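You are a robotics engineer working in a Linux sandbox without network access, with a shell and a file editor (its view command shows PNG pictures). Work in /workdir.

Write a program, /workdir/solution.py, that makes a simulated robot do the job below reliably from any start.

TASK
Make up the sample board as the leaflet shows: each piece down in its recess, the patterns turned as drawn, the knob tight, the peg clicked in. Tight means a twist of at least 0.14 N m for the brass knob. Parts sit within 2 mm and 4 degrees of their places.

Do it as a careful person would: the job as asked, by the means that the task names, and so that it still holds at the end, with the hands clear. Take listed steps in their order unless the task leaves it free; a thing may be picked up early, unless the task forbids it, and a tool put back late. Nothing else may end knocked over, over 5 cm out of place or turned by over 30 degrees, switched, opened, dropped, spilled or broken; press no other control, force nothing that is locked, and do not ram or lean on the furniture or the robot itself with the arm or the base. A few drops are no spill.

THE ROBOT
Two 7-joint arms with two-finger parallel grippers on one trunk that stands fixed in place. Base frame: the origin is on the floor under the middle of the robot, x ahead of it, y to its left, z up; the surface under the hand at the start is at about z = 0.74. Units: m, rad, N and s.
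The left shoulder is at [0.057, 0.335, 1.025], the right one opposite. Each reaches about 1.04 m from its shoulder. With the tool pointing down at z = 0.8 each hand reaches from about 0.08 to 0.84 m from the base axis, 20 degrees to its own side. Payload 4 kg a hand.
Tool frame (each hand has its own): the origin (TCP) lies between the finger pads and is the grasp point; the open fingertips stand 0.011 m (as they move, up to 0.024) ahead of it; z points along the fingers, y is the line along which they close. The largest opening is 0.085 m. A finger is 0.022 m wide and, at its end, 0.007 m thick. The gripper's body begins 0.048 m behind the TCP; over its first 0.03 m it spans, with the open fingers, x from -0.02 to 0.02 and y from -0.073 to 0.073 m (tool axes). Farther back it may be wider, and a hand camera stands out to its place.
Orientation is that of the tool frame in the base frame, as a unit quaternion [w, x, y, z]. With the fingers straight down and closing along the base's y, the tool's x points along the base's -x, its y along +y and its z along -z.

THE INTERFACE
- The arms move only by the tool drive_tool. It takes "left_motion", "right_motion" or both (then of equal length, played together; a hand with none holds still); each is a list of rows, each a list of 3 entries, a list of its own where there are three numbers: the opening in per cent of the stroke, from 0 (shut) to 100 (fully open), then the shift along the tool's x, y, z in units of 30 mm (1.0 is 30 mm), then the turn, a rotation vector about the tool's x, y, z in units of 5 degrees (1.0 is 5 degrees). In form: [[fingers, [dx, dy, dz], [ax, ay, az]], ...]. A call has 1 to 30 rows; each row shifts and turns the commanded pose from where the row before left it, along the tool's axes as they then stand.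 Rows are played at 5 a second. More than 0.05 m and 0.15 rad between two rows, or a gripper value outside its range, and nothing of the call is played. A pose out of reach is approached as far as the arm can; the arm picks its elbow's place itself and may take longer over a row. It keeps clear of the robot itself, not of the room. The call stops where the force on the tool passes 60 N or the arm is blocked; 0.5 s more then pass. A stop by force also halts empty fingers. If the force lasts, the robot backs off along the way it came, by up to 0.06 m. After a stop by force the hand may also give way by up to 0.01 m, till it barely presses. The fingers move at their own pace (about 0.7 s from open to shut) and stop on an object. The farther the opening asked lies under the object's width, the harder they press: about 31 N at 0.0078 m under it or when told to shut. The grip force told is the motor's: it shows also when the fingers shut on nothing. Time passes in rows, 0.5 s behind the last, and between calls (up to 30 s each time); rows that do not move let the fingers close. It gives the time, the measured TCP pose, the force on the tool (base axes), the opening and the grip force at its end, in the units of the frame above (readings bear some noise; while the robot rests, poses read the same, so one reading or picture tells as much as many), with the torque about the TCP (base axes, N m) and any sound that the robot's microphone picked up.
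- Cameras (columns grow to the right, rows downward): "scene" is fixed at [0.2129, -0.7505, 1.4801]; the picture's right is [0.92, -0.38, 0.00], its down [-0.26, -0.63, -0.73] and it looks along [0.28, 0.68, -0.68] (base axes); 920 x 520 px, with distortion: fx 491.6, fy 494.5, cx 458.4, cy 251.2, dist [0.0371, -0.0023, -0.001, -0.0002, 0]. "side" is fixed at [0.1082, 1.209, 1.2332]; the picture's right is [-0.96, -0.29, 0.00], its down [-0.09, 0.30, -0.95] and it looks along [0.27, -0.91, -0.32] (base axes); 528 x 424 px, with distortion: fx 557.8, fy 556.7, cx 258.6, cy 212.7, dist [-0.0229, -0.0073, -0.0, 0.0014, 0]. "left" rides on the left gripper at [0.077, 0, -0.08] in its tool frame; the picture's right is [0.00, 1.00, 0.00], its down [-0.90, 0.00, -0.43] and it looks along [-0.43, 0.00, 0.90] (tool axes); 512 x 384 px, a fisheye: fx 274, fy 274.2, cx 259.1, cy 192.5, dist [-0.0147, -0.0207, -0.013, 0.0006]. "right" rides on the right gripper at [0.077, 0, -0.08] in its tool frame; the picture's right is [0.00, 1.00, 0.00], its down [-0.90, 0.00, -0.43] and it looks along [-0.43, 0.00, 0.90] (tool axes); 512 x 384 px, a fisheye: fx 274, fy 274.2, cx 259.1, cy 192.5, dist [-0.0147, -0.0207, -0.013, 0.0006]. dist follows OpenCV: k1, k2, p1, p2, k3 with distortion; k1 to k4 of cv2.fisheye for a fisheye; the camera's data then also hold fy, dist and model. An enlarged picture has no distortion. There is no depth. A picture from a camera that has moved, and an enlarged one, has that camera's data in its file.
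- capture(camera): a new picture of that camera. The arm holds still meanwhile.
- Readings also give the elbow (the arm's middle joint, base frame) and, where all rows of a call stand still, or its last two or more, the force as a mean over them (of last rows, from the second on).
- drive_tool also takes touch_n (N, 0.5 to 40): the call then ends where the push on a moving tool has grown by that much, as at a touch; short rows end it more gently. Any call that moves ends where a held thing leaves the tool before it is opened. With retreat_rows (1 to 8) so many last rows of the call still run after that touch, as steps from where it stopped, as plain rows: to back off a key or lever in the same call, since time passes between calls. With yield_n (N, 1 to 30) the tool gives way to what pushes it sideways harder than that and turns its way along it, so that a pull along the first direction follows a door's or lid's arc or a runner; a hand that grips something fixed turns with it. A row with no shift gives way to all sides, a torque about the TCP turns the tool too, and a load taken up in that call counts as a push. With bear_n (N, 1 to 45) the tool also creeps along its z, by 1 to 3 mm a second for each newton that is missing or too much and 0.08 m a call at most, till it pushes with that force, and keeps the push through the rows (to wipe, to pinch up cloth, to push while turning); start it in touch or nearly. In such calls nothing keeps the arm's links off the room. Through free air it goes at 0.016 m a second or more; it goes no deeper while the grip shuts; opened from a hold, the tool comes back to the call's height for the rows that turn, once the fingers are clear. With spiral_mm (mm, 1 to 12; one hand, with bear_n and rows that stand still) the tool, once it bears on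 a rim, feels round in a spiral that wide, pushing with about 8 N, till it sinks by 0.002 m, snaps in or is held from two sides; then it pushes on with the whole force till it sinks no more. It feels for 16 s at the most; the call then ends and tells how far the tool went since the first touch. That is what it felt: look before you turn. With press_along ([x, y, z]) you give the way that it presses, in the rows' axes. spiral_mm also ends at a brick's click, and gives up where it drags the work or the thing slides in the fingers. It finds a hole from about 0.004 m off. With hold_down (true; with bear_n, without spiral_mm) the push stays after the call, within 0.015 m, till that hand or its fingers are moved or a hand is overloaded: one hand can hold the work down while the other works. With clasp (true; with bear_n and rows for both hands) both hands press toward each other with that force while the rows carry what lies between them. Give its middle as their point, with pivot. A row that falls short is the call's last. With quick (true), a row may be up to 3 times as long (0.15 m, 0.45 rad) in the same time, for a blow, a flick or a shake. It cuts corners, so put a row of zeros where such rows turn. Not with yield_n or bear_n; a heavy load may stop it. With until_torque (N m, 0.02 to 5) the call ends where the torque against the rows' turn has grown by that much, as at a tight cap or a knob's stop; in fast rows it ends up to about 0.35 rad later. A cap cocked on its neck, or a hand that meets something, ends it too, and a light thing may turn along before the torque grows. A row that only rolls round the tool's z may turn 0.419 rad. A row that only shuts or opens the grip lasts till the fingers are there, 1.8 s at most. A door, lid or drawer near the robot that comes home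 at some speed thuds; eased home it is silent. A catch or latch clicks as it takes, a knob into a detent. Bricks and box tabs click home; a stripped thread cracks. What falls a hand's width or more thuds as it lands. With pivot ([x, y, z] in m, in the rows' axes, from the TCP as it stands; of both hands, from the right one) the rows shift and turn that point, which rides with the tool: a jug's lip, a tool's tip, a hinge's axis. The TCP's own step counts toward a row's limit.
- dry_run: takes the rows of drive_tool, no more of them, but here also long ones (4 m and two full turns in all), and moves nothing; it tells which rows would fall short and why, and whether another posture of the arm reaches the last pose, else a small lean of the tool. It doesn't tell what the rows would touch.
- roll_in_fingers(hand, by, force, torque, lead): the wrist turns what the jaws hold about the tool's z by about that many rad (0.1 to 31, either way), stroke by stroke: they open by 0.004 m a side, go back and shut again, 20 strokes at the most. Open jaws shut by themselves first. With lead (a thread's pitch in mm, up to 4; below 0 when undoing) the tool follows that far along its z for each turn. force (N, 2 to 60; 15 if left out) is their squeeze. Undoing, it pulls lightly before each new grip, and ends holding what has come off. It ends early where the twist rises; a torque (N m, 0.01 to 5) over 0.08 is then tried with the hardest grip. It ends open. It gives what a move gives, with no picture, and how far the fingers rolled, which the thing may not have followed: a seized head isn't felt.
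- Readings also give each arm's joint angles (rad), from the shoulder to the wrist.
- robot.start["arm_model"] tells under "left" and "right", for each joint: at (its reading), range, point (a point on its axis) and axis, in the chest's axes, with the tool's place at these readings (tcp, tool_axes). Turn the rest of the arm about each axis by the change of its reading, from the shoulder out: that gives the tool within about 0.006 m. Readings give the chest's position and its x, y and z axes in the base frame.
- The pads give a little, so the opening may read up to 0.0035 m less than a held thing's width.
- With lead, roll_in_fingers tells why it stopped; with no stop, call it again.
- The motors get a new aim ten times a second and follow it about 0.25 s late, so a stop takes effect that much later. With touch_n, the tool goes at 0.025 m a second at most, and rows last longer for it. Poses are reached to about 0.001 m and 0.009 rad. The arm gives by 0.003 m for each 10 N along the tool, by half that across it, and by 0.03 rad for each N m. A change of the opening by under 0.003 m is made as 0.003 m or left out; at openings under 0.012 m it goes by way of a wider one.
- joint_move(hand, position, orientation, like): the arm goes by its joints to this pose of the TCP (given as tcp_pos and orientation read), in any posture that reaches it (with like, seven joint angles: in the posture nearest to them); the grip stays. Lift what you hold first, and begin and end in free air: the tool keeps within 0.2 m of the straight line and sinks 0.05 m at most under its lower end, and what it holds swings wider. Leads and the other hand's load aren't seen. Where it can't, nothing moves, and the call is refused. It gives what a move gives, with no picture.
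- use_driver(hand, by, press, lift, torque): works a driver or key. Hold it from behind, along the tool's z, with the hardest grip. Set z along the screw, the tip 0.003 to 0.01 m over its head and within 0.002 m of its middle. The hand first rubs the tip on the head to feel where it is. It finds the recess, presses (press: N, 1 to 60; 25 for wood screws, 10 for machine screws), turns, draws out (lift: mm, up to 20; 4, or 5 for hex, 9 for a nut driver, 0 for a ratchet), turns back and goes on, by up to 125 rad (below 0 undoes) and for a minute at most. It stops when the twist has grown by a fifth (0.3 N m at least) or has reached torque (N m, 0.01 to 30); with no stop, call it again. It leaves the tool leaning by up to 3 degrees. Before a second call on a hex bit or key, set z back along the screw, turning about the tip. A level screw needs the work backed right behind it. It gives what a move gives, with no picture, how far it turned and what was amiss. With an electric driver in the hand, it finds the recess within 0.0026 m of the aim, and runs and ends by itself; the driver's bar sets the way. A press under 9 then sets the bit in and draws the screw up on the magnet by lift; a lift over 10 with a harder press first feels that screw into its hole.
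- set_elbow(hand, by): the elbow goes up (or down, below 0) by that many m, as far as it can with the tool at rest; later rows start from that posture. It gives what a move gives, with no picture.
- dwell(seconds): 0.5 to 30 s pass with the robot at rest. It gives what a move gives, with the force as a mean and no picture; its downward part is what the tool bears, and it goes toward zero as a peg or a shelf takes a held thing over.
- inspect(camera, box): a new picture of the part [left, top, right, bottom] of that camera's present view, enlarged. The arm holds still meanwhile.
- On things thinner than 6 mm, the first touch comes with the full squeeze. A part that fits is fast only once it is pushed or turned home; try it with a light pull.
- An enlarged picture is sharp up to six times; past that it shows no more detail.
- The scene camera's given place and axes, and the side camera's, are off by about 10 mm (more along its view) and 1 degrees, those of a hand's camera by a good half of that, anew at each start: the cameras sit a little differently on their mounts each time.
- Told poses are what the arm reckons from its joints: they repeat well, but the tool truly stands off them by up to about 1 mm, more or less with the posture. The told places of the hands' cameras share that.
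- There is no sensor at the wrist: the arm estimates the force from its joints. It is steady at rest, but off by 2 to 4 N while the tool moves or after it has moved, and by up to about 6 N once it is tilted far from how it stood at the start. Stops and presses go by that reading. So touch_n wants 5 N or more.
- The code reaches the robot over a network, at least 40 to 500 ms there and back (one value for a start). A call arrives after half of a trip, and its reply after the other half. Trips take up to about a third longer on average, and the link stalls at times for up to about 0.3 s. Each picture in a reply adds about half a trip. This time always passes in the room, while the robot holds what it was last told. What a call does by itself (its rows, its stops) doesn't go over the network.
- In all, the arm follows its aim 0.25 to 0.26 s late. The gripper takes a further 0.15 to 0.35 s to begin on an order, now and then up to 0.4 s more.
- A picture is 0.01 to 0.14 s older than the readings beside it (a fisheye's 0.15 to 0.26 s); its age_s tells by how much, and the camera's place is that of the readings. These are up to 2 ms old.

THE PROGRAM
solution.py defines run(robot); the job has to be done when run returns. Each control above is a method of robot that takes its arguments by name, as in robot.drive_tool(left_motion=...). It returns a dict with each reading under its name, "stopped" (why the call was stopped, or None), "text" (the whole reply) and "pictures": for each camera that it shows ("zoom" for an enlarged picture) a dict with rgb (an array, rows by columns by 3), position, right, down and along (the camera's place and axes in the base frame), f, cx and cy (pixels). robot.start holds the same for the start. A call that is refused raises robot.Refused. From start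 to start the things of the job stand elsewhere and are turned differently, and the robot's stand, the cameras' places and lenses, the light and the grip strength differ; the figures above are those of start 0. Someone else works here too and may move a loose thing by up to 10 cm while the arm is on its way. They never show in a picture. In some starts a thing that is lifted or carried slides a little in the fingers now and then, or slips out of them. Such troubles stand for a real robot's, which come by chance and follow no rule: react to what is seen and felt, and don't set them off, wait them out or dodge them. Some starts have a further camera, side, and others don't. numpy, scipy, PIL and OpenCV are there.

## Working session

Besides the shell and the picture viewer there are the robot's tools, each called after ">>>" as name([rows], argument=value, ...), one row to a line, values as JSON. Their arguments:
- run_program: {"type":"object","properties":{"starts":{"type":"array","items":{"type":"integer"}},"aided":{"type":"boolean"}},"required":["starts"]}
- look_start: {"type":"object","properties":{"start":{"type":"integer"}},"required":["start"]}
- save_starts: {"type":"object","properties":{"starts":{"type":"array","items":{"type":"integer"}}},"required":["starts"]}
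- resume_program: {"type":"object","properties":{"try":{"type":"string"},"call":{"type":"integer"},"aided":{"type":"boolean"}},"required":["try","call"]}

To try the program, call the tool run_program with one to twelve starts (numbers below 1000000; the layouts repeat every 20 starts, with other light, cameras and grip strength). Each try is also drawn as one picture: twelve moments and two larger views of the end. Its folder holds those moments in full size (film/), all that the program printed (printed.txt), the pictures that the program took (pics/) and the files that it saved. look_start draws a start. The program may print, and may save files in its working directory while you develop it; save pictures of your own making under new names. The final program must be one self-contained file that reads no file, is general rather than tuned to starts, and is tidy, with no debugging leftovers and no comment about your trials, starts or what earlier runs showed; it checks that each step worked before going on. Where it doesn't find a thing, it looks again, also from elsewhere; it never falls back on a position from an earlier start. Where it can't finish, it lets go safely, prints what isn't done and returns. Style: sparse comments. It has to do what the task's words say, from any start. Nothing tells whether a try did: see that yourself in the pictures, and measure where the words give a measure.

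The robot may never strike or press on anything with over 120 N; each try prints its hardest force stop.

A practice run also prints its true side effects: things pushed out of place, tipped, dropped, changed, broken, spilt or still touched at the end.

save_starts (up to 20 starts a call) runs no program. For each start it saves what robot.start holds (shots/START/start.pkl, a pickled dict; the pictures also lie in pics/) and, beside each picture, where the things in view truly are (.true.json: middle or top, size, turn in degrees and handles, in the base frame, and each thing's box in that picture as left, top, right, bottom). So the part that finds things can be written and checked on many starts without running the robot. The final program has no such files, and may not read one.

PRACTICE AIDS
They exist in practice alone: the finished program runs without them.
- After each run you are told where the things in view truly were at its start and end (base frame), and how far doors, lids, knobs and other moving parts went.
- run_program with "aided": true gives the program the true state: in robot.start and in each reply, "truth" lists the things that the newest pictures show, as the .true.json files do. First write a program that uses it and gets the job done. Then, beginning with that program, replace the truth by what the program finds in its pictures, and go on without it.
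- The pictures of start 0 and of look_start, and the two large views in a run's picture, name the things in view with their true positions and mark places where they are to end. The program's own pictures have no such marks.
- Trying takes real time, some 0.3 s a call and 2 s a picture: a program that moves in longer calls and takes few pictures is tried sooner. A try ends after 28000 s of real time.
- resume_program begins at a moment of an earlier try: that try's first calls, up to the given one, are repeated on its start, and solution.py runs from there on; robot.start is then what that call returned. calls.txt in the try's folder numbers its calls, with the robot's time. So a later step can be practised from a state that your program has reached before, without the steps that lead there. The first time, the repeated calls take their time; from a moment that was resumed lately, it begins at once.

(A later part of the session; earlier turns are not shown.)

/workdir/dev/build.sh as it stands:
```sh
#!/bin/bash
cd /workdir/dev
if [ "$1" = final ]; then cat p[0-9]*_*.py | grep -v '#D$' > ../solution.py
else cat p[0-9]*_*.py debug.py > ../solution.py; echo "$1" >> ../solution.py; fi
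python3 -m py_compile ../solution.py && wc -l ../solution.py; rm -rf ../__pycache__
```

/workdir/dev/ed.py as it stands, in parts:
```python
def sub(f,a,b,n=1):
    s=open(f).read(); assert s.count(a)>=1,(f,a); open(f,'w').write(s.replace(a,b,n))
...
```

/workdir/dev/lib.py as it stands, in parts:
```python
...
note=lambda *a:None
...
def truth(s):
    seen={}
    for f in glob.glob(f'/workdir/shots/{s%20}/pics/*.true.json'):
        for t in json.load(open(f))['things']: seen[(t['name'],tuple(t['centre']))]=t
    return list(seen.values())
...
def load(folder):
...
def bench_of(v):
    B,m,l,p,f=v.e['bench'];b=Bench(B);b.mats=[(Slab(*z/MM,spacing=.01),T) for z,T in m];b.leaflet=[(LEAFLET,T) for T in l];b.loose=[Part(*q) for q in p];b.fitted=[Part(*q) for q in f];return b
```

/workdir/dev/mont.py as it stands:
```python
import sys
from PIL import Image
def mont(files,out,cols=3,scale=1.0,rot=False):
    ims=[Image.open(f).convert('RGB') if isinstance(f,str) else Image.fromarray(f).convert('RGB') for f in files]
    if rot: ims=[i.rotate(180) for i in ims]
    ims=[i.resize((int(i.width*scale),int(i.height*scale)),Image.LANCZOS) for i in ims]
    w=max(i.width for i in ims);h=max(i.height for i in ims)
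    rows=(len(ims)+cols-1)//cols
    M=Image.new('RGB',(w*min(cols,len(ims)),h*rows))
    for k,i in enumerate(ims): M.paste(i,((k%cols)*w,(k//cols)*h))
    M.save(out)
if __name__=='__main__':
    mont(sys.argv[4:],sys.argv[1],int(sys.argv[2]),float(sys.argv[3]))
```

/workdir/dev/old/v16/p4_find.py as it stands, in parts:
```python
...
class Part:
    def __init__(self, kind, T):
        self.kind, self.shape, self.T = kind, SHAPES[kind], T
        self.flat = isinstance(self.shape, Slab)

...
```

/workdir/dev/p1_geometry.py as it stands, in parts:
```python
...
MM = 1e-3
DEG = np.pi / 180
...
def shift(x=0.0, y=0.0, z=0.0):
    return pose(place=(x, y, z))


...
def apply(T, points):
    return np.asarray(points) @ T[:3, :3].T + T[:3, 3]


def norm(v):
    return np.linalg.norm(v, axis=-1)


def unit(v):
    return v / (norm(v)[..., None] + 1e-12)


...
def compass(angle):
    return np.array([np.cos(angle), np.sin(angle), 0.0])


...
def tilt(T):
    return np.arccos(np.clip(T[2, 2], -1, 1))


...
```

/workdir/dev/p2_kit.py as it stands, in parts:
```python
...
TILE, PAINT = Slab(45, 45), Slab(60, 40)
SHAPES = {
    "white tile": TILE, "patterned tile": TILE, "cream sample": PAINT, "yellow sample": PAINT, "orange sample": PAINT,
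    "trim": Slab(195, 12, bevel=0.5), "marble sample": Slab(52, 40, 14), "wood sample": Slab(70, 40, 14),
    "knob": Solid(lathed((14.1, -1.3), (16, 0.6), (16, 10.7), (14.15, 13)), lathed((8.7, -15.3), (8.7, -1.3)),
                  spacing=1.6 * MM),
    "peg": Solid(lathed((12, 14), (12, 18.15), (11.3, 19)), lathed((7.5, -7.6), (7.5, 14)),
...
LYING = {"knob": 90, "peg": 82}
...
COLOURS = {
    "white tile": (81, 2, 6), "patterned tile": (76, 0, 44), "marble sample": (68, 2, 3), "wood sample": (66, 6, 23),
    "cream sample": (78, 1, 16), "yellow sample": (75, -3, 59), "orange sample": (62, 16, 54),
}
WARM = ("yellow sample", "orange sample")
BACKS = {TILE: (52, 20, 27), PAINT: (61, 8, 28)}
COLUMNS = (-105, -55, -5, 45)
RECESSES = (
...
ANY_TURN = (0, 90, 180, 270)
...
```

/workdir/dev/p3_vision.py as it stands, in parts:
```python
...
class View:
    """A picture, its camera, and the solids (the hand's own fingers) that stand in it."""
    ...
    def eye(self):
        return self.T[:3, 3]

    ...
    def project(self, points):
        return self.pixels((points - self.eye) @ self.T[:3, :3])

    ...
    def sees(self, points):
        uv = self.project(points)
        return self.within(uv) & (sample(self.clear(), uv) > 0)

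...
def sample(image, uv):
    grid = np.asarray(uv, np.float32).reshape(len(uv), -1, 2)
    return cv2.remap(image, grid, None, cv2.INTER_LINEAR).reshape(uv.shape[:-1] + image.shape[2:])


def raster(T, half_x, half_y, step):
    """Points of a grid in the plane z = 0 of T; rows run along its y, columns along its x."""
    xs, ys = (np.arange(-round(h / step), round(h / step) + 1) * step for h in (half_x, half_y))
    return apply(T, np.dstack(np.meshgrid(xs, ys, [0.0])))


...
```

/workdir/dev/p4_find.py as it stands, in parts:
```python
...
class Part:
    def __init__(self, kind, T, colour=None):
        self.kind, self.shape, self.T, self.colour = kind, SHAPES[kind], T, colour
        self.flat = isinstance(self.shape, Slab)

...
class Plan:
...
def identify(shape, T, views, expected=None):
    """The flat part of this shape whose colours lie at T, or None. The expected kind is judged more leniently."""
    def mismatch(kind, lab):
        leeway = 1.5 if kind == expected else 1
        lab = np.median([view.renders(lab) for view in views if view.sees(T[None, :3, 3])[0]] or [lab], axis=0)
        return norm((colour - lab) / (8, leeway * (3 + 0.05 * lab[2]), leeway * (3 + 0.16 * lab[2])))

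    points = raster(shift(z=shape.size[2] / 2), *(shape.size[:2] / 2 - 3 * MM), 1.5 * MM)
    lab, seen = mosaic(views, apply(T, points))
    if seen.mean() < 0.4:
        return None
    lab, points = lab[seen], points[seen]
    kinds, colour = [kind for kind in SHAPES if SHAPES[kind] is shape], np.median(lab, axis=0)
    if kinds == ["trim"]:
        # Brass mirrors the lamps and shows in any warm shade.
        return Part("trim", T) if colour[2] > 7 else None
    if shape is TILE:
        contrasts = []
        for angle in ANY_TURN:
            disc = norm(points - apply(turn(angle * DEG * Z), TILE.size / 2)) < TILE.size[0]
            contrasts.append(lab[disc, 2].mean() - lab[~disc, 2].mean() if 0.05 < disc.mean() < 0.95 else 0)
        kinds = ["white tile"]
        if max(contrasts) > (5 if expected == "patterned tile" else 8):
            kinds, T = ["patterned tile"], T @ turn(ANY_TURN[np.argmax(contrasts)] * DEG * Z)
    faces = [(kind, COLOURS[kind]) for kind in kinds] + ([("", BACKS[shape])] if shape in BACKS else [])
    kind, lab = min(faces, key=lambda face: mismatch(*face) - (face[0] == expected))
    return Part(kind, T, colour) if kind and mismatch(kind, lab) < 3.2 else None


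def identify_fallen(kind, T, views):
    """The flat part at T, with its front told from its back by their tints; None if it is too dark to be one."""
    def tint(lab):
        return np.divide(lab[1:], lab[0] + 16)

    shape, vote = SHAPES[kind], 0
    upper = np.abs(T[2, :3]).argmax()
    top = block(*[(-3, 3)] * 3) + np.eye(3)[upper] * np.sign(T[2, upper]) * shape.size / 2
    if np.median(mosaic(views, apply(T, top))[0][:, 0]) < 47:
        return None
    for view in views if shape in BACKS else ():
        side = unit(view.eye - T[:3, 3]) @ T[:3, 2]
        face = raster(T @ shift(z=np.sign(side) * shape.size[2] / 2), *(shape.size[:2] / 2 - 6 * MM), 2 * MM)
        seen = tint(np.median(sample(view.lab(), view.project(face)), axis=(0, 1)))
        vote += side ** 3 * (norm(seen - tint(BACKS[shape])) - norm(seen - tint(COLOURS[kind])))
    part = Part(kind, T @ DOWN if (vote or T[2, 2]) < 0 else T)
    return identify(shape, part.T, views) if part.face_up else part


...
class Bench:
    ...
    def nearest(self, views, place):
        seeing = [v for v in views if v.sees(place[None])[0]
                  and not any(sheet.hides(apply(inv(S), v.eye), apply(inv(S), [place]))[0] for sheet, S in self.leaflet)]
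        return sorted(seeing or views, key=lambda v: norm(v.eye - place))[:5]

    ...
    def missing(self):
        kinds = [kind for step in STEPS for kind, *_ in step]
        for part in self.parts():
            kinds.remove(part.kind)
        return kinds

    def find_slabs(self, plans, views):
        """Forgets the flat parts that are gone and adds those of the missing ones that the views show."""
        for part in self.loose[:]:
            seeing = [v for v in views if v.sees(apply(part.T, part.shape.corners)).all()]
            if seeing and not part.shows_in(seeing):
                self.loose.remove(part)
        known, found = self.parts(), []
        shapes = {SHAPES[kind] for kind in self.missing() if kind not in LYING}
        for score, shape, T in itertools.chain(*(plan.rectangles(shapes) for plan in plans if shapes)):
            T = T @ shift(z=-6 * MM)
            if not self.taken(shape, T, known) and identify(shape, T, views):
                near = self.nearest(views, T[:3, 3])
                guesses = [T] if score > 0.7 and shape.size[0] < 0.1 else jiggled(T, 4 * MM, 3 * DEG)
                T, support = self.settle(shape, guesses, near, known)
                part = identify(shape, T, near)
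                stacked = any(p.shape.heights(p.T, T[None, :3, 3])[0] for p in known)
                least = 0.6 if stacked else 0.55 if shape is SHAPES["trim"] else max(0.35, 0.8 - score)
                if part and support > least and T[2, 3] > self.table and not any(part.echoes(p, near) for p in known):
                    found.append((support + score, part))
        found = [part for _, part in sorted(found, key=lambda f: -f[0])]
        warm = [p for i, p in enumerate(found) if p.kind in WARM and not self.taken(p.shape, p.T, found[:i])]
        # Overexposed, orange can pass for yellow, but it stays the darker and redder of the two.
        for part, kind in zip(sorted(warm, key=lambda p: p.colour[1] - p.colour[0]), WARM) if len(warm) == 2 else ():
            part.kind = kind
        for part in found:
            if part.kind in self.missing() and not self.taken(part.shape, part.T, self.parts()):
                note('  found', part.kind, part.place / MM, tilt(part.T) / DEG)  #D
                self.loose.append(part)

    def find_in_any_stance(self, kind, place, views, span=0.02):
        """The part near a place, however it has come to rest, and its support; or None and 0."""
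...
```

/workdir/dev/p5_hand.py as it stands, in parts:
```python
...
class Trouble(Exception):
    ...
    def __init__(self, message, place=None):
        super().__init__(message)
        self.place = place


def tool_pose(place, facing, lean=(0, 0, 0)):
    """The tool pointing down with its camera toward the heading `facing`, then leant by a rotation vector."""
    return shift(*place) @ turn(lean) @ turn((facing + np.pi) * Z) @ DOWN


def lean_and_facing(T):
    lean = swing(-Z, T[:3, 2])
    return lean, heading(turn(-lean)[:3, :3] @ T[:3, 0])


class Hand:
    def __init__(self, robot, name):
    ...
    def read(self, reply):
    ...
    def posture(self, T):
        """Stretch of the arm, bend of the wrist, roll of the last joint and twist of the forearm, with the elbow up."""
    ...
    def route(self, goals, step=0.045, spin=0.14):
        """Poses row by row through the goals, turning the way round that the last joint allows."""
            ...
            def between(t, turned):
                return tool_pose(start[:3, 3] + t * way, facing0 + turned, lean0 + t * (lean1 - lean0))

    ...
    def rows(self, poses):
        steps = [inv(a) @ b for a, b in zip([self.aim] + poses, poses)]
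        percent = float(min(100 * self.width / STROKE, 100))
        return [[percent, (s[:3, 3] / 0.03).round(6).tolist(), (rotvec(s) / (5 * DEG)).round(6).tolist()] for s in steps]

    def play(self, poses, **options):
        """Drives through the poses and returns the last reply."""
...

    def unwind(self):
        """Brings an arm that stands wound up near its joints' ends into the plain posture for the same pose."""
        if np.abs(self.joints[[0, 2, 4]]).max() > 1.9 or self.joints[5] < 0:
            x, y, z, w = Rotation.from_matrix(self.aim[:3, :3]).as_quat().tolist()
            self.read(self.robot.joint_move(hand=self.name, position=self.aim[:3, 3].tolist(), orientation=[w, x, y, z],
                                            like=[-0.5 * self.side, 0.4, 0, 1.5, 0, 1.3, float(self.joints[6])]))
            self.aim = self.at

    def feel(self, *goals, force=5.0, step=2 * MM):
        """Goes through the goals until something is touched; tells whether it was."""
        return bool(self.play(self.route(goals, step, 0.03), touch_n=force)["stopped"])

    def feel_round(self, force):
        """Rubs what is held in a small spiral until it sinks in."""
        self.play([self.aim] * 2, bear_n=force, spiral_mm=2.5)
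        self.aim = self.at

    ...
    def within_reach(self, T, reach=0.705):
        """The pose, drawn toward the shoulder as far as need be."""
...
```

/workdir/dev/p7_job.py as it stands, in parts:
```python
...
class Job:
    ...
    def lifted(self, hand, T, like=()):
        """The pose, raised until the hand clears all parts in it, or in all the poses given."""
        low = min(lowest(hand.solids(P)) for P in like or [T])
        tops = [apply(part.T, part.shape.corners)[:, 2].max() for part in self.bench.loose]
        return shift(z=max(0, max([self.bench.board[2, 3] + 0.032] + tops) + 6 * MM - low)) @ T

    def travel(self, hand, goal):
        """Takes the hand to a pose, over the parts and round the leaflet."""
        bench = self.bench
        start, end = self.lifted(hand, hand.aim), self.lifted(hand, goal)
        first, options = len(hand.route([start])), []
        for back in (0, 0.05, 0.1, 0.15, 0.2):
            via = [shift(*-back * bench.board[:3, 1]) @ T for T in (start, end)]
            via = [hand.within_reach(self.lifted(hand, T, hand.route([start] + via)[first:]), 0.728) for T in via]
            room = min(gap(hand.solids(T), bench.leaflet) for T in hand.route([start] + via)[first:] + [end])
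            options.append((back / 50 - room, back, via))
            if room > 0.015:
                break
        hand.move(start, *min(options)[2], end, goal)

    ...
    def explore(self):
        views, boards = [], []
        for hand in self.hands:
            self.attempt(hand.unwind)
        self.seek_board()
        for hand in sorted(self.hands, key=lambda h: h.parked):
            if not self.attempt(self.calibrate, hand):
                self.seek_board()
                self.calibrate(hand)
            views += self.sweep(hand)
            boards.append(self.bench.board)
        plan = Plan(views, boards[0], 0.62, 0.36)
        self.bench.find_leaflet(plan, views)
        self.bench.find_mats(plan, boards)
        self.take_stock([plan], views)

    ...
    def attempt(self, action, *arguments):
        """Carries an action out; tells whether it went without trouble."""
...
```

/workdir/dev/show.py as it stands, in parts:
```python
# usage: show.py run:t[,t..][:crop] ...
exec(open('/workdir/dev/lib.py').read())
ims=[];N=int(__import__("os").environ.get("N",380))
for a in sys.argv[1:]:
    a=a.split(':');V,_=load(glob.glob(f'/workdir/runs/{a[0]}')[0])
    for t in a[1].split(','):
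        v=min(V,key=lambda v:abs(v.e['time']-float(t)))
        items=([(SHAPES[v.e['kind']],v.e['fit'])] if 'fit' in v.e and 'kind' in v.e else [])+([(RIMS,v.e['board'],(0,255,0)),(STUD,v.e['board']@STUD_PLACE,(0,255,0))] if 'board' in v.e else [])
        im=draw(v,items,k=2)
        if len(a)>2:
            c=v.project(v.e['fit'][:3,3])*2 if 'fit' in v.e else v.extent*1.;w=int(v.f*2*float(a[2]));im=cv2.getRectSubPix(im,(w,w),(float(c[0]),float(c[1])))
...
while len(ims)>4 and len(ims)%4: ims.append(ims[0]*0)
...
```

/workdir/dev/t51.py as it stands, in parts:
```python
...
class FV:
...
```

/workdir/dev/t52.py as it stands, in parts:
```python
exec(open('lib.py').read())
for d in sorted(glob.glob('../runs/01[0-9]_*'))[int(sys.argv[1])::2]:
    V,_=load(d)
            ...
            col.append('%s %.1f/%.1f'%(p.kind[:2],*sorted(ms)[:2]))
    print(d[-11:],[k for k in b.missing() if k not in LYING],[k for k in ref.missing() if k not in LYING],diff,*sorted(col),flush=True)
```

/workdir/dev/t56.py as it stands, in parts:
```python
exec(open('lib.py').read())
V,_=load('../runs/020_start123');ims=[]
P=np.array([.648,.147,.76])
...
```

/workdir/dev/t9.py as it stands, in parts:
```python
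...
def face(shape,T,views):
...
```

View /tmp/a.png

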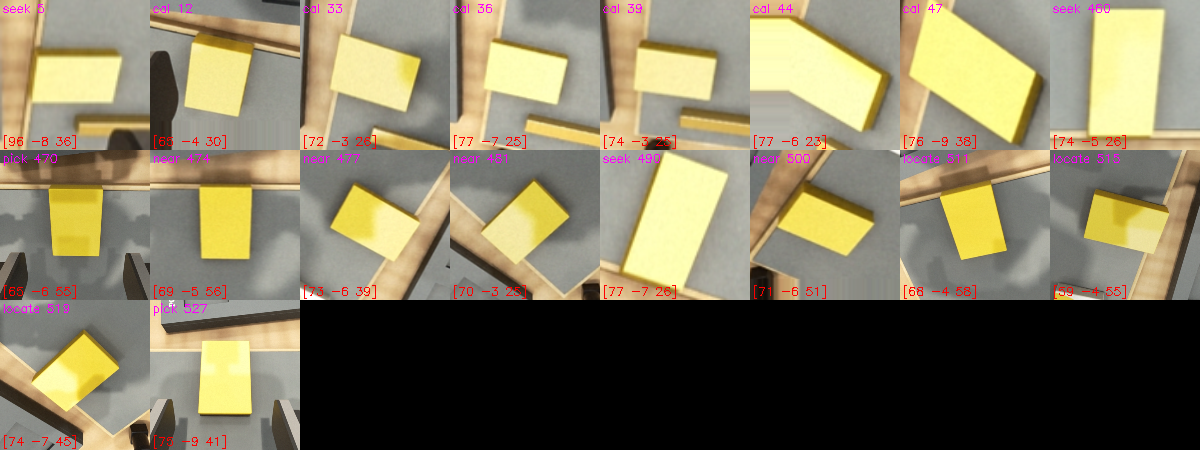

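```bash
cd /workdir/dev; export OMP_NUM_THREADS=1 OPENBLAS_NUM_THREADS=1; cat > t57.py <<'E'
exec(open('lib.py').read())
def side_rgb(shape,T,views):
    px=[]
    for v in views:
        for a in ANY_TURN:
            n=compass(a*DEG).round();t=np.cross(Z,n)
            if unit(v.eye-apply(T,n*shape.size/2))@T[:3,:3]@n>.25:
                P=apply(T,(n+np.linspace(-.7,.7,15)[:,None]*t)*shape.size/2)
                px+=list((sample(v.rgb,v.project(P))*v.gain)[v.sees(P)])
    return (np.median(px,0),len(px)) if px else (None,0)
seen_runs=set();rows=[]
for d in sorted(glob.glob('../runs/0[12][0-9]_*'))[::-1]:
    s=int(d.split('start')[1])
    if s in seen_runs: continue
    try: V,_=load(d)
    except Exception: continue
    first=next((i for i,v in enumerate(V) if v.e.get('tag')=='pick'),None)
    if first is None: continue
    seen_runs.add(s)
    S=[v for v in V[:first] if v.e['tag'] in('cal','survey') and v.tool[2,3]>.97][-12:]
    b=bench_of(V[first])
    for p in b.loose:
        if p.shape is PAINT:
            k=next((t['name'][:2] for t in truth(s) if norm(np.array(t['centre'])-p.place)<.015),'or' if s==123 else p.kind[:2])
            rows.append((s,k,'survey',*side_rgb(PAINT,p.T,b.nearest(S,p.place))))
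    if s!=123:
        for v in V:
            if v.e['tag'] in('pick','check') and 'fit' in v.e and SHAPES[v.e['kind']] is PAINT and tilt(v.e['fit'])<.5: rows.append((s,v.e['kind'][:2],v.e['tag'],*side_rgb(PAINT,v.e['fit'],[v])))
pickle.dump(rows,open('/tmp/side.pkl','wb'))
for tag in('survey','pick','check'):
  for k in('cr','ye','or'):
    R=[r for r in rows if r[1]==k and r[2]==tag];a=np.array([r[3] for r in R if r[4]])
    print(tag,k,len(R),len(a),'G/R',np.percentile(a[:,1]/a[:,0],(0,5,50,95,100)),'B/R',np.percentile(a[:,2]/a[:,0],(0,5,50,95,100)),'R',np.percentile(a[:,0],(0,50,100)).round())
E
python3 t57.py
```

```text
survey cr 33 33 G/R [0.83 0.84 0.89 0.96 0.97] B/R [0.57 0.59 0.66 0.78 0.8 ] R [ 96. 135. 193.]
survey ye 33 33 G/R [0.73 0.74 0.78 0.83 0.84] B/R [0.14 0.15 0.19 0.25 0.28] R [ 74. 109. 180.]
survey or 33 33 G/R [0.58 0.59 0.61 0.66 0.67] B/R [0.19 0.2  0.22 0.28 0.3 ] R [ 98. 118. 184.]
pick cr 35 27 G/R [0.76 0.78 0.87 0.94 0.95] B/R [0.46 0.49 0.63 0.75 0.77] R [ 85. 113. 190.]
pick ye 29 26 G/R [0.68 0.72 0.77 0.85 0.99] B/R [0.14 0.18 0.21 0.25 0.97] R [ 86. 106. 183.]
pick or 34 29 G/R [0.52 0.53 0.59 0.63 0.65] B/R [0.15 0.16 0.21 0.25 0.28] R [ 67. 114. 161.]
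check cr 31 26 G/R [0.82 0.84 0.88 0.93 0.95] B/R [0.53 0.56 0.64 0.78 0.82] R [ 59.  84. 191.]
check ye 33 26 G/R [0.73 0.74 0.77 0.82 0.86] B/R [0.18 0.19 0.23 0.31 0.32] R [ 64.  78. 204.]
check or 35 34 G/R [0.54 0.55 0.6  0.66 0.69] B/R [0.12 0.18 0.24 0.32 0.34] R [ 50.  76. 186.]
```

```bash
cd /workdir/dev; export OMP_NUM_THREADS=1 OPENBLAS_NUM_THREADS=1; grep -h "locate orange" ../runs/015*/notes.txt; cat > t58.py <<'E'
exec(open('lib.py').read())
V,_=load('../runs/020_start123');ims=[];rows=[]
for name,P,t0,t1 in (('back',(.6163,.290,.761),575,612),('ora',(.4519,.2735,.761),20,175)):
  P=np.array(P);n=0
  for v in V:
    if t0<v.e['time']<t1 and v.sees(P[None])[0] and n<8:
        n+=1;c=v.project(P);w=int(v.f*.12/norm(v.eye-P));im=cv2.resize(cv2.getRectSubPix(v.rgb,(w,w),(float(c[0]),float(c[1]))),(150,150))
        lab=np.median(sample(v.lab(),v.project(raster(shift(*P),.012,.012,.002))),(0,1));rows.append((name,lab,v.gain))
        cv2.putText(im,'%s %.0f %.2f'%(v.e['tag'],v.e['time'],v.gain[0]),(2,12),0,.4,(255,0,255));cv2.putText(im,str(lab.round().astype(int)),(2,145),0,.4,(255,0,0));ims.append(im)
  while len(ims)%8: ims.append(ims[0]*0)
pickle.dump(rows,open('/tmp/back.pkl','wb'))
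cv2.imwrite('/tmp/a.png',np.vstack([np.hstack(ims[i:i+8]) for i in range(0,len(ims),8)])[...,::-1])
E
python3 t58.py
```

```text
  440   locate orange sample 0.84 [441.8 325.  769. ] 90.30 [-0.1 -0.4  0.7]
  413   locate orange sample 0.88 [566.3 332.2 768.7] 90.23 [-0.2 -0.4  0.4]
```

View /tmp/a.png

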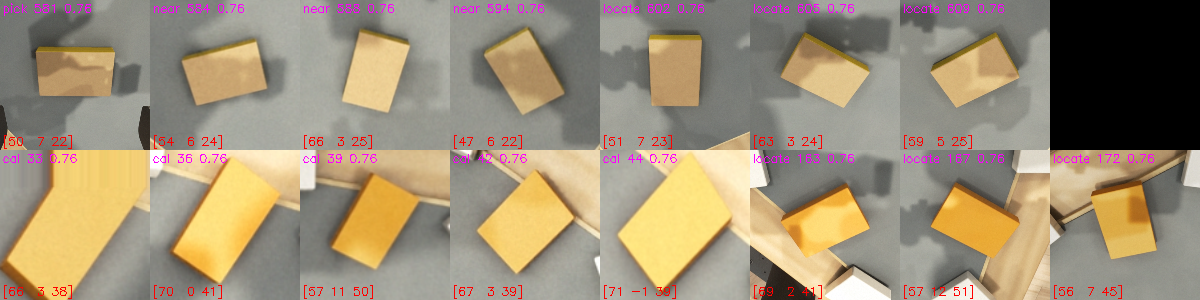

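```bash
cd /workdir/dev; export OMP_NUM_THREADS=1 OPENBLAS_NUM_THREADS=1; python3 - <<'E'
from ed import *
sub('p2_kit.py','''WARM = ("yellow sample", "orange sample")
BACKS = {TILE: (52, 20, 27), PAINT: (61, 8, 28)}
''','''BACKS = {TILE: (52, 20, 27), PAINT: (57, 7, 25)}
# The paints' green and blue, as shares of their red.
PAINTS = {"cream sample": (0.88, 0.65), "yellow sample": (0.78, 0.2), "orange sample": (0.61, 0.22)}
''')
sub('p4_find.py','''    def __init__(self, kind, T, colour=None):
        self.kind, self.shape, self.T, self.colour = kind, SHAPES[kind], T, colour
''','''    def __init__(self, kind, T):
        self.kind, self.shape, self.T = kind, SHAPES[kind], T
''')
sub('p4_find.py','return Part(kind, T, colour) if kind and mismatch','return Part(kind, T) if kind and mismatch')
sub('p4_find.py','''    if shape is TILE:
        contrasts = []''','''    if shape is PAINT and expected:
        kinds = [expected]
    if shape is TILE:
        contrasts = []''')
sub('p4_find.py','key=lambda face: mismatch(*face) - (face[0] == expected))','key=lambda face: mismatch(*face) - 0.7 * (face[0] == expected))')
between('p4_find.py','''        found = [part for _, part in sorted(found''','''            if part.kind in self.missing() and not self.taken''','''        for _, part in sorted(found, key=lambda f: -f[0]):
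''')
sub('p4_find.py','''                part = identify(shape, T, near)
''','''                part = recognise(shape, T, near)
''')
sub('p4_find.py','least = 0.6 if stacked','least = 0.63 if stacked')
sub('p4_find.py','''def identify_fallen(''','''def paint_on(T, views):
    """Which paint sample lies exactly at T, or None. It is told by its sides, where the lamps leave no sheen."""
    pixels = []
    for view, out in itertools.product(views, (X, Y, -X, -Y)):
        side = apply(T, (out + np.linspace(-0.7, 0.7, 15)[:, None] * np.cross(Z, out)) * PAINT.size / 2)
        if unit(view.eye - side.mean(0)) @ T[:3, :3] @ out > 0.25:
            pixels += list((sample(view.rgb, view.project(side)) * view.gain)[view.sees(side)])
    red, *others = np.median(pixels or [(1, 1, 1)], axis=0)
    off, kind = min((norm((others / (red + 1) - shares) / (0.13, 0.23)), kind) for kind, shares in PAINTS.items())
    return kind if off < 1.2 else None


def recognise(shape, T, views):
    """The flat part that lies face up exactly at T, or None."""
    kind = paint_on(T, views) if shape is PAINT else None
    return identify(shape, T, views, kind) if kind or shape is not PAINT else None


def identify_fallen(''')
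sub('p4_find.py','''    if np.median(mosaic(views, apply(T, top))[0][:, 0]) < 47:
''','''    if np.median(mosaic(views, apply(T, top))[0][:, 0]) < 47 or shape is PAINT and paint_on(T, views) != kind:
''')
sub('p4_find.py','''(norm(seen - tint(BACKS[shape])) - norm(seen - tint(COLOURS[kind])))''','''(norm(seen - tint(BACKS[shape])) - min(norm(seen - tint(COLOURS[kind])), 0.2))''')
sub('p4_find.py','return identify(shape, part.T, views) if part.face_up else part','return recognise(shape, part.T, views) if part.face_up else part')
sub('p4_find.py','None if it is too dark to be one.','None if it does not look like one.')

# unwinding
between('p5_hand.py','    def unwind(self):','    def feel(self, *goals','''    def unwind(self):
        """Takes an arm that has wound itself up toward its joints' ends high up and into the plain posture."""
        if np.abs(self.joints[[0, 2, 4]]).max() < 2.2 and self.joints[5] > 0:
            return
        note('UNWIND', self.name, self.joints)  #D
        high = self.within_reach(shift(z=max(0, self.shoulder[2] - 0.04 - self.aim[2, 3])) @ self.aim)
        # With the upper arm upright, the joints change over while the tool hardly moves.
        goal = self.within_reach(tool_pose(high[:3, 3], lean_and_facing(high)[1]), 0.42)
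        self.play(self.route([high, goal]))
        x, y, z, w = Rotation.from_matrix(goal[:3, :3]).as_quat().tolist()
        self.read(self.robot.joint_move(hand=self.name, position=goal[:3, 3].tolist(), orientation=[w, x, y, z],
                                        like=[0, 0.2, 0, 1.9, 0, 1.0, -self.side * float(self.posture(goal)[2])]))
        self.aim = self.at
        note(' unwound', self.joints)  #D

''')
sub('p7_job.py','''        for hand in self.hands:
            self.attempt(hand.unwind)
''','')
sub('p7_job.py','''        bench = self.bench
        start, end = self.lifted(hand, hand.aim)''','''        bench = self.bench
        hand.unwind()
        start, end = self.lifted(hand, hand.aim)''')
E
python3 t51.py | grep -v "lenient True"
python3 - <<'E'
exec(open('lib.py').read())
class FV:
    renders=View.renders
    def sees(s,p): return np.ones(len(p),bool)
for name,lab,gain in pickle.load(open('/tmp/back.pkl','rb')):
    v=FV();v.gain=gain
    mosaic=lambda views,p:(np.tile(lab,(5,1)),np.ones(5,bool)); raster=lambda *a:np.zeros((5,3))
    print(name,lab.round(),[bool(identify(PAINT,np.eye(4),[v],k)) for k in (None,*PAINTS)],end='; ')
E
sed -i "s#runs/01\[0-9\]_\*#runs/0[12][0-9]_*#; s/    V,_=load(d)/    try: V,_=load(d)\n    except Exception: continue/; s/,\*sorted(col),flush/,flush/" t52.py
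(python3 t52.py 0 > /tmp/o0 & python3 t52.py 1 > /tmp/o1; wait; cat /tmp/o0 /tmp/o1 | wc -l; sort /tmp/o0 /tmp/o1 | grep -v "\[\] \[\] \[\]")
```

```text
/015_start7 244 pick patterned tile [70.  5. 57.] strict patterned tile lenient False [1.09 1.02 0.94]
988
back [50.  7. 22.] [False, False, False, False]; back [54.  6. 24.] [False, False, False, False]; back [66.  3. 25.] [False, False, False, False]; back [47.  6. 22.] [False, False, False, False]; back [51.  7. 23.] [False, False, False, False]; back [63.  3. 24.] [False, False, False, False]; back [59.  5. 25.] [False, False, False, False]; ora [66.  3. 38.] [False, False, True, True]; ora [70.  0. 41.] [True, False, True, True]; ora [57. 11. 50.] [True, False, True, True]; ora [67.  3. 39.] [True, False, True, True]; ora [71. -1. 39.] [True, False, True, True]; ora [69.  2. 41.] [True, False, True, True]; ora [57. 12. 51.] [True, False, True, True]; ora [56.  7. 45.] [True, False, True, True]; 49
20_start123 [] ['yellow sample', 'orange sample'] [('orange sample', array([0.45, 0.27, 0.76])), ('yellow sample', array([0.65, 0.15, 0.76])), ('cream sample', array([ 0.61, -0.32,  0.76]))]
```

```bash
cd /workdir/dev; export OMP_NUM_THREADS=1 OPENBLAS_NUM_THREADS=1; cat > t59.py <<'E'
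exec(open('lib.py').read())
for d in ('015_start2','015_start7','020_start123'):
    V,_=load('../runs/'+d);V=[v for v in V if v.e['time']<700]
    for i,v in enumerate(V):
        e=v.e
        if e['tag']=='locate' and e['kind'] not in LYING and 'fit' in e:
            p,s=bench_of(v).find_in_any_stance(e['kind'],e['place'],V[i-2:i+1],.024)
            print(d,round(e['time']),e['kind'],round(tilt(e['fit'])/DEG),'->',p and round(tilt(p.T)/DEG),round(s,2))
E
python3 t59.py; ./build.sh ""
```

```text
015_start2 187 patterned tile 180 -> 180 0.87
015_start2 291 white tile 90 -> 90 0.78
015_start2 440 orange sample 90 -> 90 0.84
015_start7 193 patterned tile 180 -> 180 0.88
015_start7 413 orange sample 90 -> 90 0.88
015_start7 520 marble sample 90 -> 90 0.58
015_start7 651 white tile 180 -> 180 0.88
020_start123 172 orange sample 0 -> 0 0.89
020_start123 196 yellow sample 180 -> None 0.0
020_start123 519 cream sample 179 -> None 0.0
020_start123 609 cream sample 180 -> 175 0.38
1819 ../solution.py
```

>>> run_program(starts=[50,123,125,46], aided=true)

```text
start 50: the program ran to its end; ended at 992 s after 484 calls; force stops 0; side effects: none; picture: runs/021_start50/film.png
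truly, at the start (base frame, m): sample board middle [0.422, -0.104, 0.755], turned -87.0 degrees; white tile middle [0.47, 0.246, 0.755], turned -171.0 degrees; white tile middle [0.456, -0.344, 0.755], turned -92.0 degrees; white tile middle [0.317, 0.09, 0.755], turned 94.0 degrees; white tile middle [0.497, -0.54, 0.755], turned 92.0 degrees; white tile middle [0.374, 0.198, 0.755], turned 6.0 degrees; white tile middle [0.296, -0.508, 0.755], turned 10.0 degrees; white tile middle [0.386, 0.309, 0.755], turned 177.0 degrees; white tile middle [0.388, -0.568, 0.753], turned 167.0 degrees; brass trim middle [0.537, 0.198, 0.755], turned -91.0 degrees; patterned tile middle [0.285, 0.167, 0.755], turned -156.0 degrees; patterned tile middle [0.266, -0.317, 0.752], turned -135.0 degrees; patterned tile middle [0.386, 0.115, 0.755], turned -91.0 degrees; patterned tile middle [0.449, -0.433, 0.755], turned -134.0 degrees; cream paint sample middle [0.516, -0.301, 0.755], turned 88.0 degrees; yellow paint sample middle [0.474, 0.154, 0.755], turned -144.0 degrees
truly, at the end (base frame, m): sample board middle [0.422, -0.104, 0.755], turned -87.0 degrees; white tile middle [0.31, -0.055, 0.76], turned -177.0 degrees; white tile middle [0.372, -0.051, 0.76], turned 3.0 degrees; white tile middle [0.308, -0.005, 0.76], turned 93.0 degrees; white tile middle [0.374, -0.101, 0.76], turned -176.0 degrees; white tile middle [0.315, -0.154, 0.76], turned -87.0 degrees; white tile middle [0.377, -0.151, 0.76], turned 93.0 degrees; white tile middle [0.313, -0.104, 0.76], turned 93.0 degrees; white tile middle [0.369, -0.002, 0.76], turned -87.0 degrees; brass trim middle [0.418, -0.074, 0.76], turned -87.0 degrees; patterned tile middle [0.465, -0.097, 0.76], turned 93.0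 degrees; patterned tile middle [0.459, 0.003, 0.76], turned 3.0 degrees; patterned tile middle [0.467, -0.147, 0.76], turned -177.0 degrees; patterned tile middle [0.462, -0.047, 0.76], turned -87.0 degrees; cream paint sample middle [0.521, -0.002, 0.76], turned 93.0 degrees; yellow paint sample middle [0.524, -0.068, 0.76], turned -87.0 degrees
Setback: the fingers did not get hold of the trim
Setback: the white tile slipped out of the fingers
Setback: the white tile has slid too far in the fingers
Setback: the white tile has slid too far in the fingers
Setback: the white tile has slid too far in the fingers
Setback: the white tile slipped out of the fingers
Setback: the white tile is not down in its place
Setback: the orange sample slipped out of the fingers
The sample board is made up.
sim 992 cpu 85

start 123: the program ran to its end; ended at 1308 s after 519 calls; force stops 0; side effects: none; picture: runs/021_start123/film.png
truly, at the start (base frame, m): sample board middle [0.58, -0.06, 0.755], turned -83.0 degrees; white tile middle [0.44, 0.359, 0.755], turned -37.0 degrees; white tile middle [0.485, -0.523, 0.752], turned 107.0 degrees; white tile middle [0.419, 0.198, 0.753], turned 99.0 degrees; white tile middle [0.42, -0.425, 0.753], turned -134.0 degrees; white tile middle [0.607, 0.234, 0.755], turned 73.0 degrees; white tile middle [0.609, -0.392, 0.755], turned 14.0 degrees; white tile middle [0.552, 0.372, 0.755], turned -38.0 degrees; white tile middle [0.568, -0.511, 0.754], turned -161.0 degrees; brass trim middle [0.693, 0.253, 0.755], turned -90.0 degrees; patterned tile middle [0.701, 0.398, 0.753], turned -64.0 degrees; patterned tile middle [0.515, -0.309, 0.755], turned 79.0 degrees; patterned tile middle [0.543, 0.168,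 0.755], turned -90.0 degrees; patterned tile middle [0.543, -0.373, 0.755], turned -90.0 degrees; cream paint sample middle [0.616, -0.317, 0.755], turned -172.0 degrees; yellow paint sample middle [0.648, 0.147, 0.755], turned -90.0 degrees
truly, at the end (base frame, m): sample board middle [0.53, -0.069, 0.755], turned -83.0 degrees; white tile middle [0.47, 0.029, 0.76], turned -83.0 degrees; white tile middle [0.419, -0.077, 0.76], turned -173.0 degrees; white tile middle [0.482, -0.069, 0.76], turned 97.0 degrees; white tile middle [0.487, -0.119, 0.76], turned 7.0 degrees; white tile middle [0.476, -0.02, 0.76], turned 6.0 degrees; white tile middle [0.425, -0.127, 0.76], turned 7.0 degrees; white tile middle [0.408, 0.022, 0.76], turned -83.0 degrees; white tile middle [0.414, -0.027, 0.76], turned -84.0 degrees; brass trim middle [0.523, -0.04, 0.76], turned -83.0 degrees; patterned tile middle [0.576, -0.109, 0.76], turned -173.0 degrees; patterned tile middle [0.571, -0.059, 0.76], turned 97.0 degrees; patterned tile middle [0.565, -0.01, 0.76], turned -83.0 degrees; patterned tile middle [0.559, 0.04, 0.76], turned 7.0 degrees; cream paint sample middle [0.621, 0.039, 0.76], turned -83.0 degrees; yellow paint sample middle [0.629, -0.028, 0.76], turned -83.0 degrees
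Setback: the board has been moved
Setback: the white tile slipped out of the fingers
Setback: the white tile slipped out of the fingers
Setback: the marble sample is no longer where it was
Setback: the marble sample is no longer where it was
Setback: the marble sample slipped out of the fingers
Setback: the marble sample slipped out of the fingers
Setback: the marble sample slipped out of the fingers
Setback: the wood sample slipped out of the fingers
The sample board is made up.
sim 1308 cpu 101

start 125: the program ran to its end; ended at 872 s after 403 calls; force stops 0; side effects: none; picture: runs/021_start125/film.png
truly, at the start (base frame, m): sample board middle [0.488, -0.06, 0.755], turned -90.0 degrees; white tile middle [0.332, 0.37, 0.752], turned 175.0 degrees; white tile middle [0.369, -0.385, 0.755], turned -89.0 degrees; white tile middle [0.384, 0.129, 0.755], turned 89.0 degrees; white tile middle [0.507, -0.513, 0.755], turned -6.0 degrees; white tile middle [0.527, 0.193, 0.755], turned 30.0 degrees; white tile middle [0.402, -0.281, 0.755], turned 40.0 degrees; white tile middle [0.466, 0.382, 0.755], turned -22.0 degrees; white tile middle [0.382, -0.519, 0.755], turned 55.0 degrees; brass trim middle [0.591, 0.301, 0.755], turned 98.0 degrees; patterned tile middle [0.353, 0.26, 0.755], turned 91.0 degrees; patterned tile middle [0.321, -0.26, 0.754], turned 20.0 degrees; patterned tile middle [0.457, 0.178, 0.755], turned -90.0 degrees; patterned tile middle [0.444, -0.383, 0.755], turned -89.0 degrees; cream paint sample middle [0.517, -0.297, 0.755], turned -89.0 degrees; yellow paint sample middle [0.614, 0.153, 0.755], turned -51.0 degrees
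truly, at the end (base frame, m): sample board middle [0.488, -0.06, 0.755], turned -90.0 degrees; white tile middle [0.44, -0.005, 0.76], turned 90.0 degrees; white tile middle [0.44, -0.055, 0.76], turned 0.0 degrees; white tile middle [0.44, 0.045, 0.76], turned 90.0 degrees; white tile middle [0.378, -0.056, 0.76], turned 90.0 degrees; white tile middle [0.378, 0.045, 0.76], turned 0.0 degrees; white tile middle [0.378, -0.105, 0.76], turned 90.0 degrees; white tile middle [0.379, -0.005, 0.76], turned -90.0 degrees; white tile middle [0.439, -0.106, 0.76], turned 90.0 degrees; brass trim middle [0.486, -0.03, 0.76], turned 90.0 degrees; patterned tile middle [0.53, -0.055, 0.76], turned 90.0 degrees; patterned tile middle [0.53, -0.106, 0.76], turned -180.0 degrees; patterned tile middle [0.53, -0.005, 0.76], turned -90.0 degrees; patterned tile middle [0.53, 0.045, 0.76], turned 0.0 degrees; cream paint sample middle [0.591, 0.037, 0.76], turned -90.0 degrees; yellow paint sample middle [0.591, -0.03, 0.76], turned -90.0 degrees
Setback: the white tile slipped out of the fingers
Setback: the patterned tile slipped out of the fingers
Setback: the wood sample is no longer where it was
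The sample board is made up.
sim 872 cpu 68

start 46: the program ran to its end; ended at 893 s after 343 calls; force stops 0; side effects: none; picture: runs/021_start46/film.png
truly, at the start (base frame, m): sample board middle [0.488, 0.023, 0.755], turned -90.0 degrees; white tile middle [0.312, 0.42, 0.752], turned -59.0 degrees; white tile middle [0.347, -0.303, 0.755], turned -88.0 degrees; white tile middle [0.329, 0.228, 0.755], turned -172.0 degrees; white tile middle [0.316, -0.418, 0.755], turned -131.0 degrees; white tile middle [0.443, 0.353, 0.755], turned -90.0 degrees; white tile middle [0.419, -0.216, 0.755], turned -88.0 degrees; white tile middle [0.443, 0.438, 0.755], turned -90.0 degrees; white tile middle [0.491, -0.398, 0.755], turned -36.0 degrees; brass trim middle [0.639, 0.384, 0.753], turned -110.0 degrees; patterned tile middle [0.368, 0.353, 0.755], turned -90.0 degrees; patterned tile middle [0.35, -0.234, 0.755], turned -121.0 degrees; patterned tile middle [0.443, 0.268, 0.755], turned -90.0 degrees; patterned tile middle [0.422, -0.301, 0.755], turned -88.0 degrees; cream paint sample middle [0.494, -0.214, 0.755], turned -88.0 degrees; yellow paint sample middle [0.515, 0.304, 0.755], turned -153.0 degrees
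truly, at the end (base frame, m): sample board middle [0.488, 0.023, 0.755], turned -90.0 degrees; white tile middle [0.44, 0.078, 0.76], turned -180.0 degrees; white tile middle [0.378, 0.028, 0.76], turned -90.0 degrees; white tile middle [0.379, 0.129, 0.76], turned 89.0 degrees; white tile middle [0.44, 0.028, 0.76], turned 0.0 degrees; white tile middle [0.44, 0.128, 0.76], turned -90.0 degrees; white tile middle [0.44, -0.022, 0.76], turned -90.0 degrees; white tile middle [0.378, 0.078, 0.76], turned 180.0 degrees; white tile middle [0.377, -0.022, 0.76], turned 0.0 degrees; brass trim middle [0.485, 0.053, 0.76], turned -90.0 degrees; patterned tile middle [0.529, -0.023, 0.76], turned 180.0 degrees; patterned tile middle [0.53, 0.128, 0.76], turned 0.0 degrees; patterned tile middle [0.53, 0.078, 0.76], turned -90.0 degrees; patterned tile middle [0.529, 0.028, 0.76], turned 90.0 degrees; cream paint sample middle [0.592, 0.12, 0.76], turned -90.0 degrees; yellow paint sample middle [0.591, 0.052, 0.76], turned -90.0 degrees
The sample board is made up.
sim 893 cpu 60
```

```bash
cd /workdir/runs; grep -H "UNWIND\|unwound" 021*/notes.txt; echo; grep -h -B4 "slid too far" 021_start50/notes.txt 020_start12[1469]/notes.txt 018_start18/notes.txt | grep -v "refind\|board 0" | cut -c1-130; echo; grep -h -B2 "no longer where\|not down\|did not get" 021_*/notes.txt 020_start12[179]/notes.txt | cut -c1-130
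```

```text
021_start46/notes.txt:    3 UNWIND left [ 2.3 -0.8  1.4  1.6  0.8  1.6  2.2]
021_start46/notes.txt:   11  unwound [ 0.1 -0.1  0.   2.  -0.   1.2  3.1]

  315  grip False 44.90 [-0.6  0.1 -0.6] [-0.4 -0.1  0.2] 0.00
  317  held 0.81 [ 0.8  0.1 -2.5] [ 0.  -6.8 -0.1]
  317 TROUBLE the white tile has slid too far in the fingers
--
  334  grip False 45.10 [-0.2  0.1  0.2] [-0.5  0.1 -0.2] 0.00
  336  held 0.81 [ 0.6  0.1 -2.4] [ 0.  -6.3 -0.1]
  336 TROUBLE the white tile has slid too far in the fingers
--
  377  grip False 44.90 [ 1.3 -1.   0.3] [ 0.1 -0.6 -0. ] 0.00
  380  held 0.81 [ 0.8  0.  -2.8] [ 0.  -6.8 -0.1]
  380 TROUBLE the white tile has slid too far in the fingers
--
  318  touch [0.8 0.2 2.8] [-0.1  0.   0.1] [-1.5  0.7  3.3]
  319  held 0.77 [ 0.9 -0.  -2.6] [ -0.  -10.7   0.1]
  319 TROUBLE the white tile has slid too far in the fingers
--
  237  grip False 44.90 [-0.9 -1.3  2.7] [ 0.4  0.3 -1.5] 0.00
  241  held 0.84 [ 0.5 -0.  -1.9] [-0.  -6.   0.1]
  241 TROUBLE the white tile has slid too far in the fingers
--
  120  grip False 12.00 [0.2 0.2 1.8] [0.6 0.5 0.2] 0.00
  123  held 0.92 [ 0.7 -0.2 -5.4] [-0. -2.  0.]
  123 TROUBLE the trim has slid too far in the fingers
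--
  246  grip False 44.80 [-0.6  1.1  3.2] [-1.   0.1 -0.2] 0.00
  250  held 0.76 [ 1.3  0.1 -3.1] [ 0.  -0.1  0. ]
  250 TROUBLE the white tile has slid too far in the fingers
--
  471  grip False 40.20 [ 1.2  0.7 -0.1] [0.1 0.1 0.3] 0.00
  475  held 0.82 [ 2.   0.2 -5.1] [0.  2.9 0.2]
  475 TROUBLE the cream sample has slid too far in the fingers

  676 PICK right marble sample [ 719.  -431.8  756.7] lean 0 0.00
  682  refind 0.81 [ 0.2  0.5 -0.3] 0.56 0.24
  682 TROUBLE the marble sample is no longer where it was
--
  697 PICK right marble sample [ 719.6 -431.2  756.4] lean 0 0.00
  704  refind 0.90 [ 0.3 -0.   0.2] 0.36 0.08
  704 TROUBLE the marble sample is no longer where it was
--
  572 PICK right wood sample [ 602.2 -400.8  756.4] lean 0 0.00
  575  refind 0.09 [ 0.1  1.4 -0.2] 0.26 0.00
  575 TROUBLE the wood sample is no longer where it was
--
  131  refind 0.91 [ 0.6  0.3 -0.2] 1.15 0.10
  135  grip True 27.60 [ 0.4 -0.5  2.5] [0.3 0.2 4.7] 0.00
  137 TROUBLE the fingers did not get hold of the trim
--
  413 ADOPT white tile
  420  seated 0.90 [-0.7  2.5  2.9] 6.01 7.62 True
  420 TROUBLE the white tile is not down in its place
--
  224  refind 0.93 [-0.2  0.2 -1.2] 0.62 0.05
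  230  grip False 35.80 [-1.  -0.2  1.9] [-0.4 -0.3 -0.8] 0.00
  233 TROUBLE the fingers did not get hold of the white tile
--
  272  refind 0.91 [ 0.6  0.3 -0.8] 0.33 0.09
  278  grip False 36.40 [-0.9  1.9  1.5] [-0.3 -0.4 -0. ] 0.00
  281 TROUBLE the fingers did not get hold of the white tile
--
  576  seated 0.87 [-0.3  0.3  1.8] 4.17 6.72 True
  582  seated 0.88 [0.  0.3 1.9] 4.24 6.69 True
  582 TROUBLE the marble sample is not down in its place
```

```bash
cd /workdir/dev; export OMP_NUM_THREADS=1 OPENBLAS_NUM_THREADS=1; N=350 python3 show.py 021_start50:317:0.6 020_start121:319:0.6 020_start124:241:0.6 020_start129:250:0.6 021_start123:682,704 020_start129:582 021_start50:420; cat > t60.py <<'E'
exec(open('lib.py').read())
V,_=load('../runs/021_start123')
for t in (682,704):
    v=min(V,key=lambda v:abs(v.e['time']-t));p=Part(v.e['kind'],v.e['fit'])
    P=raster(shift(z=p.shape.size[2]/2),*(p.shape.size[:2]/2-3*MM),1.5*MM);lab,seen=mosaic([v],apply(p.T,P));print(np.median(lab[seen],0),seen.mean())
E
python3 t60.py
```

```text
[41.96  2.03  0.68] 1.0
[40.88  2.14  0.71] 1.0
```

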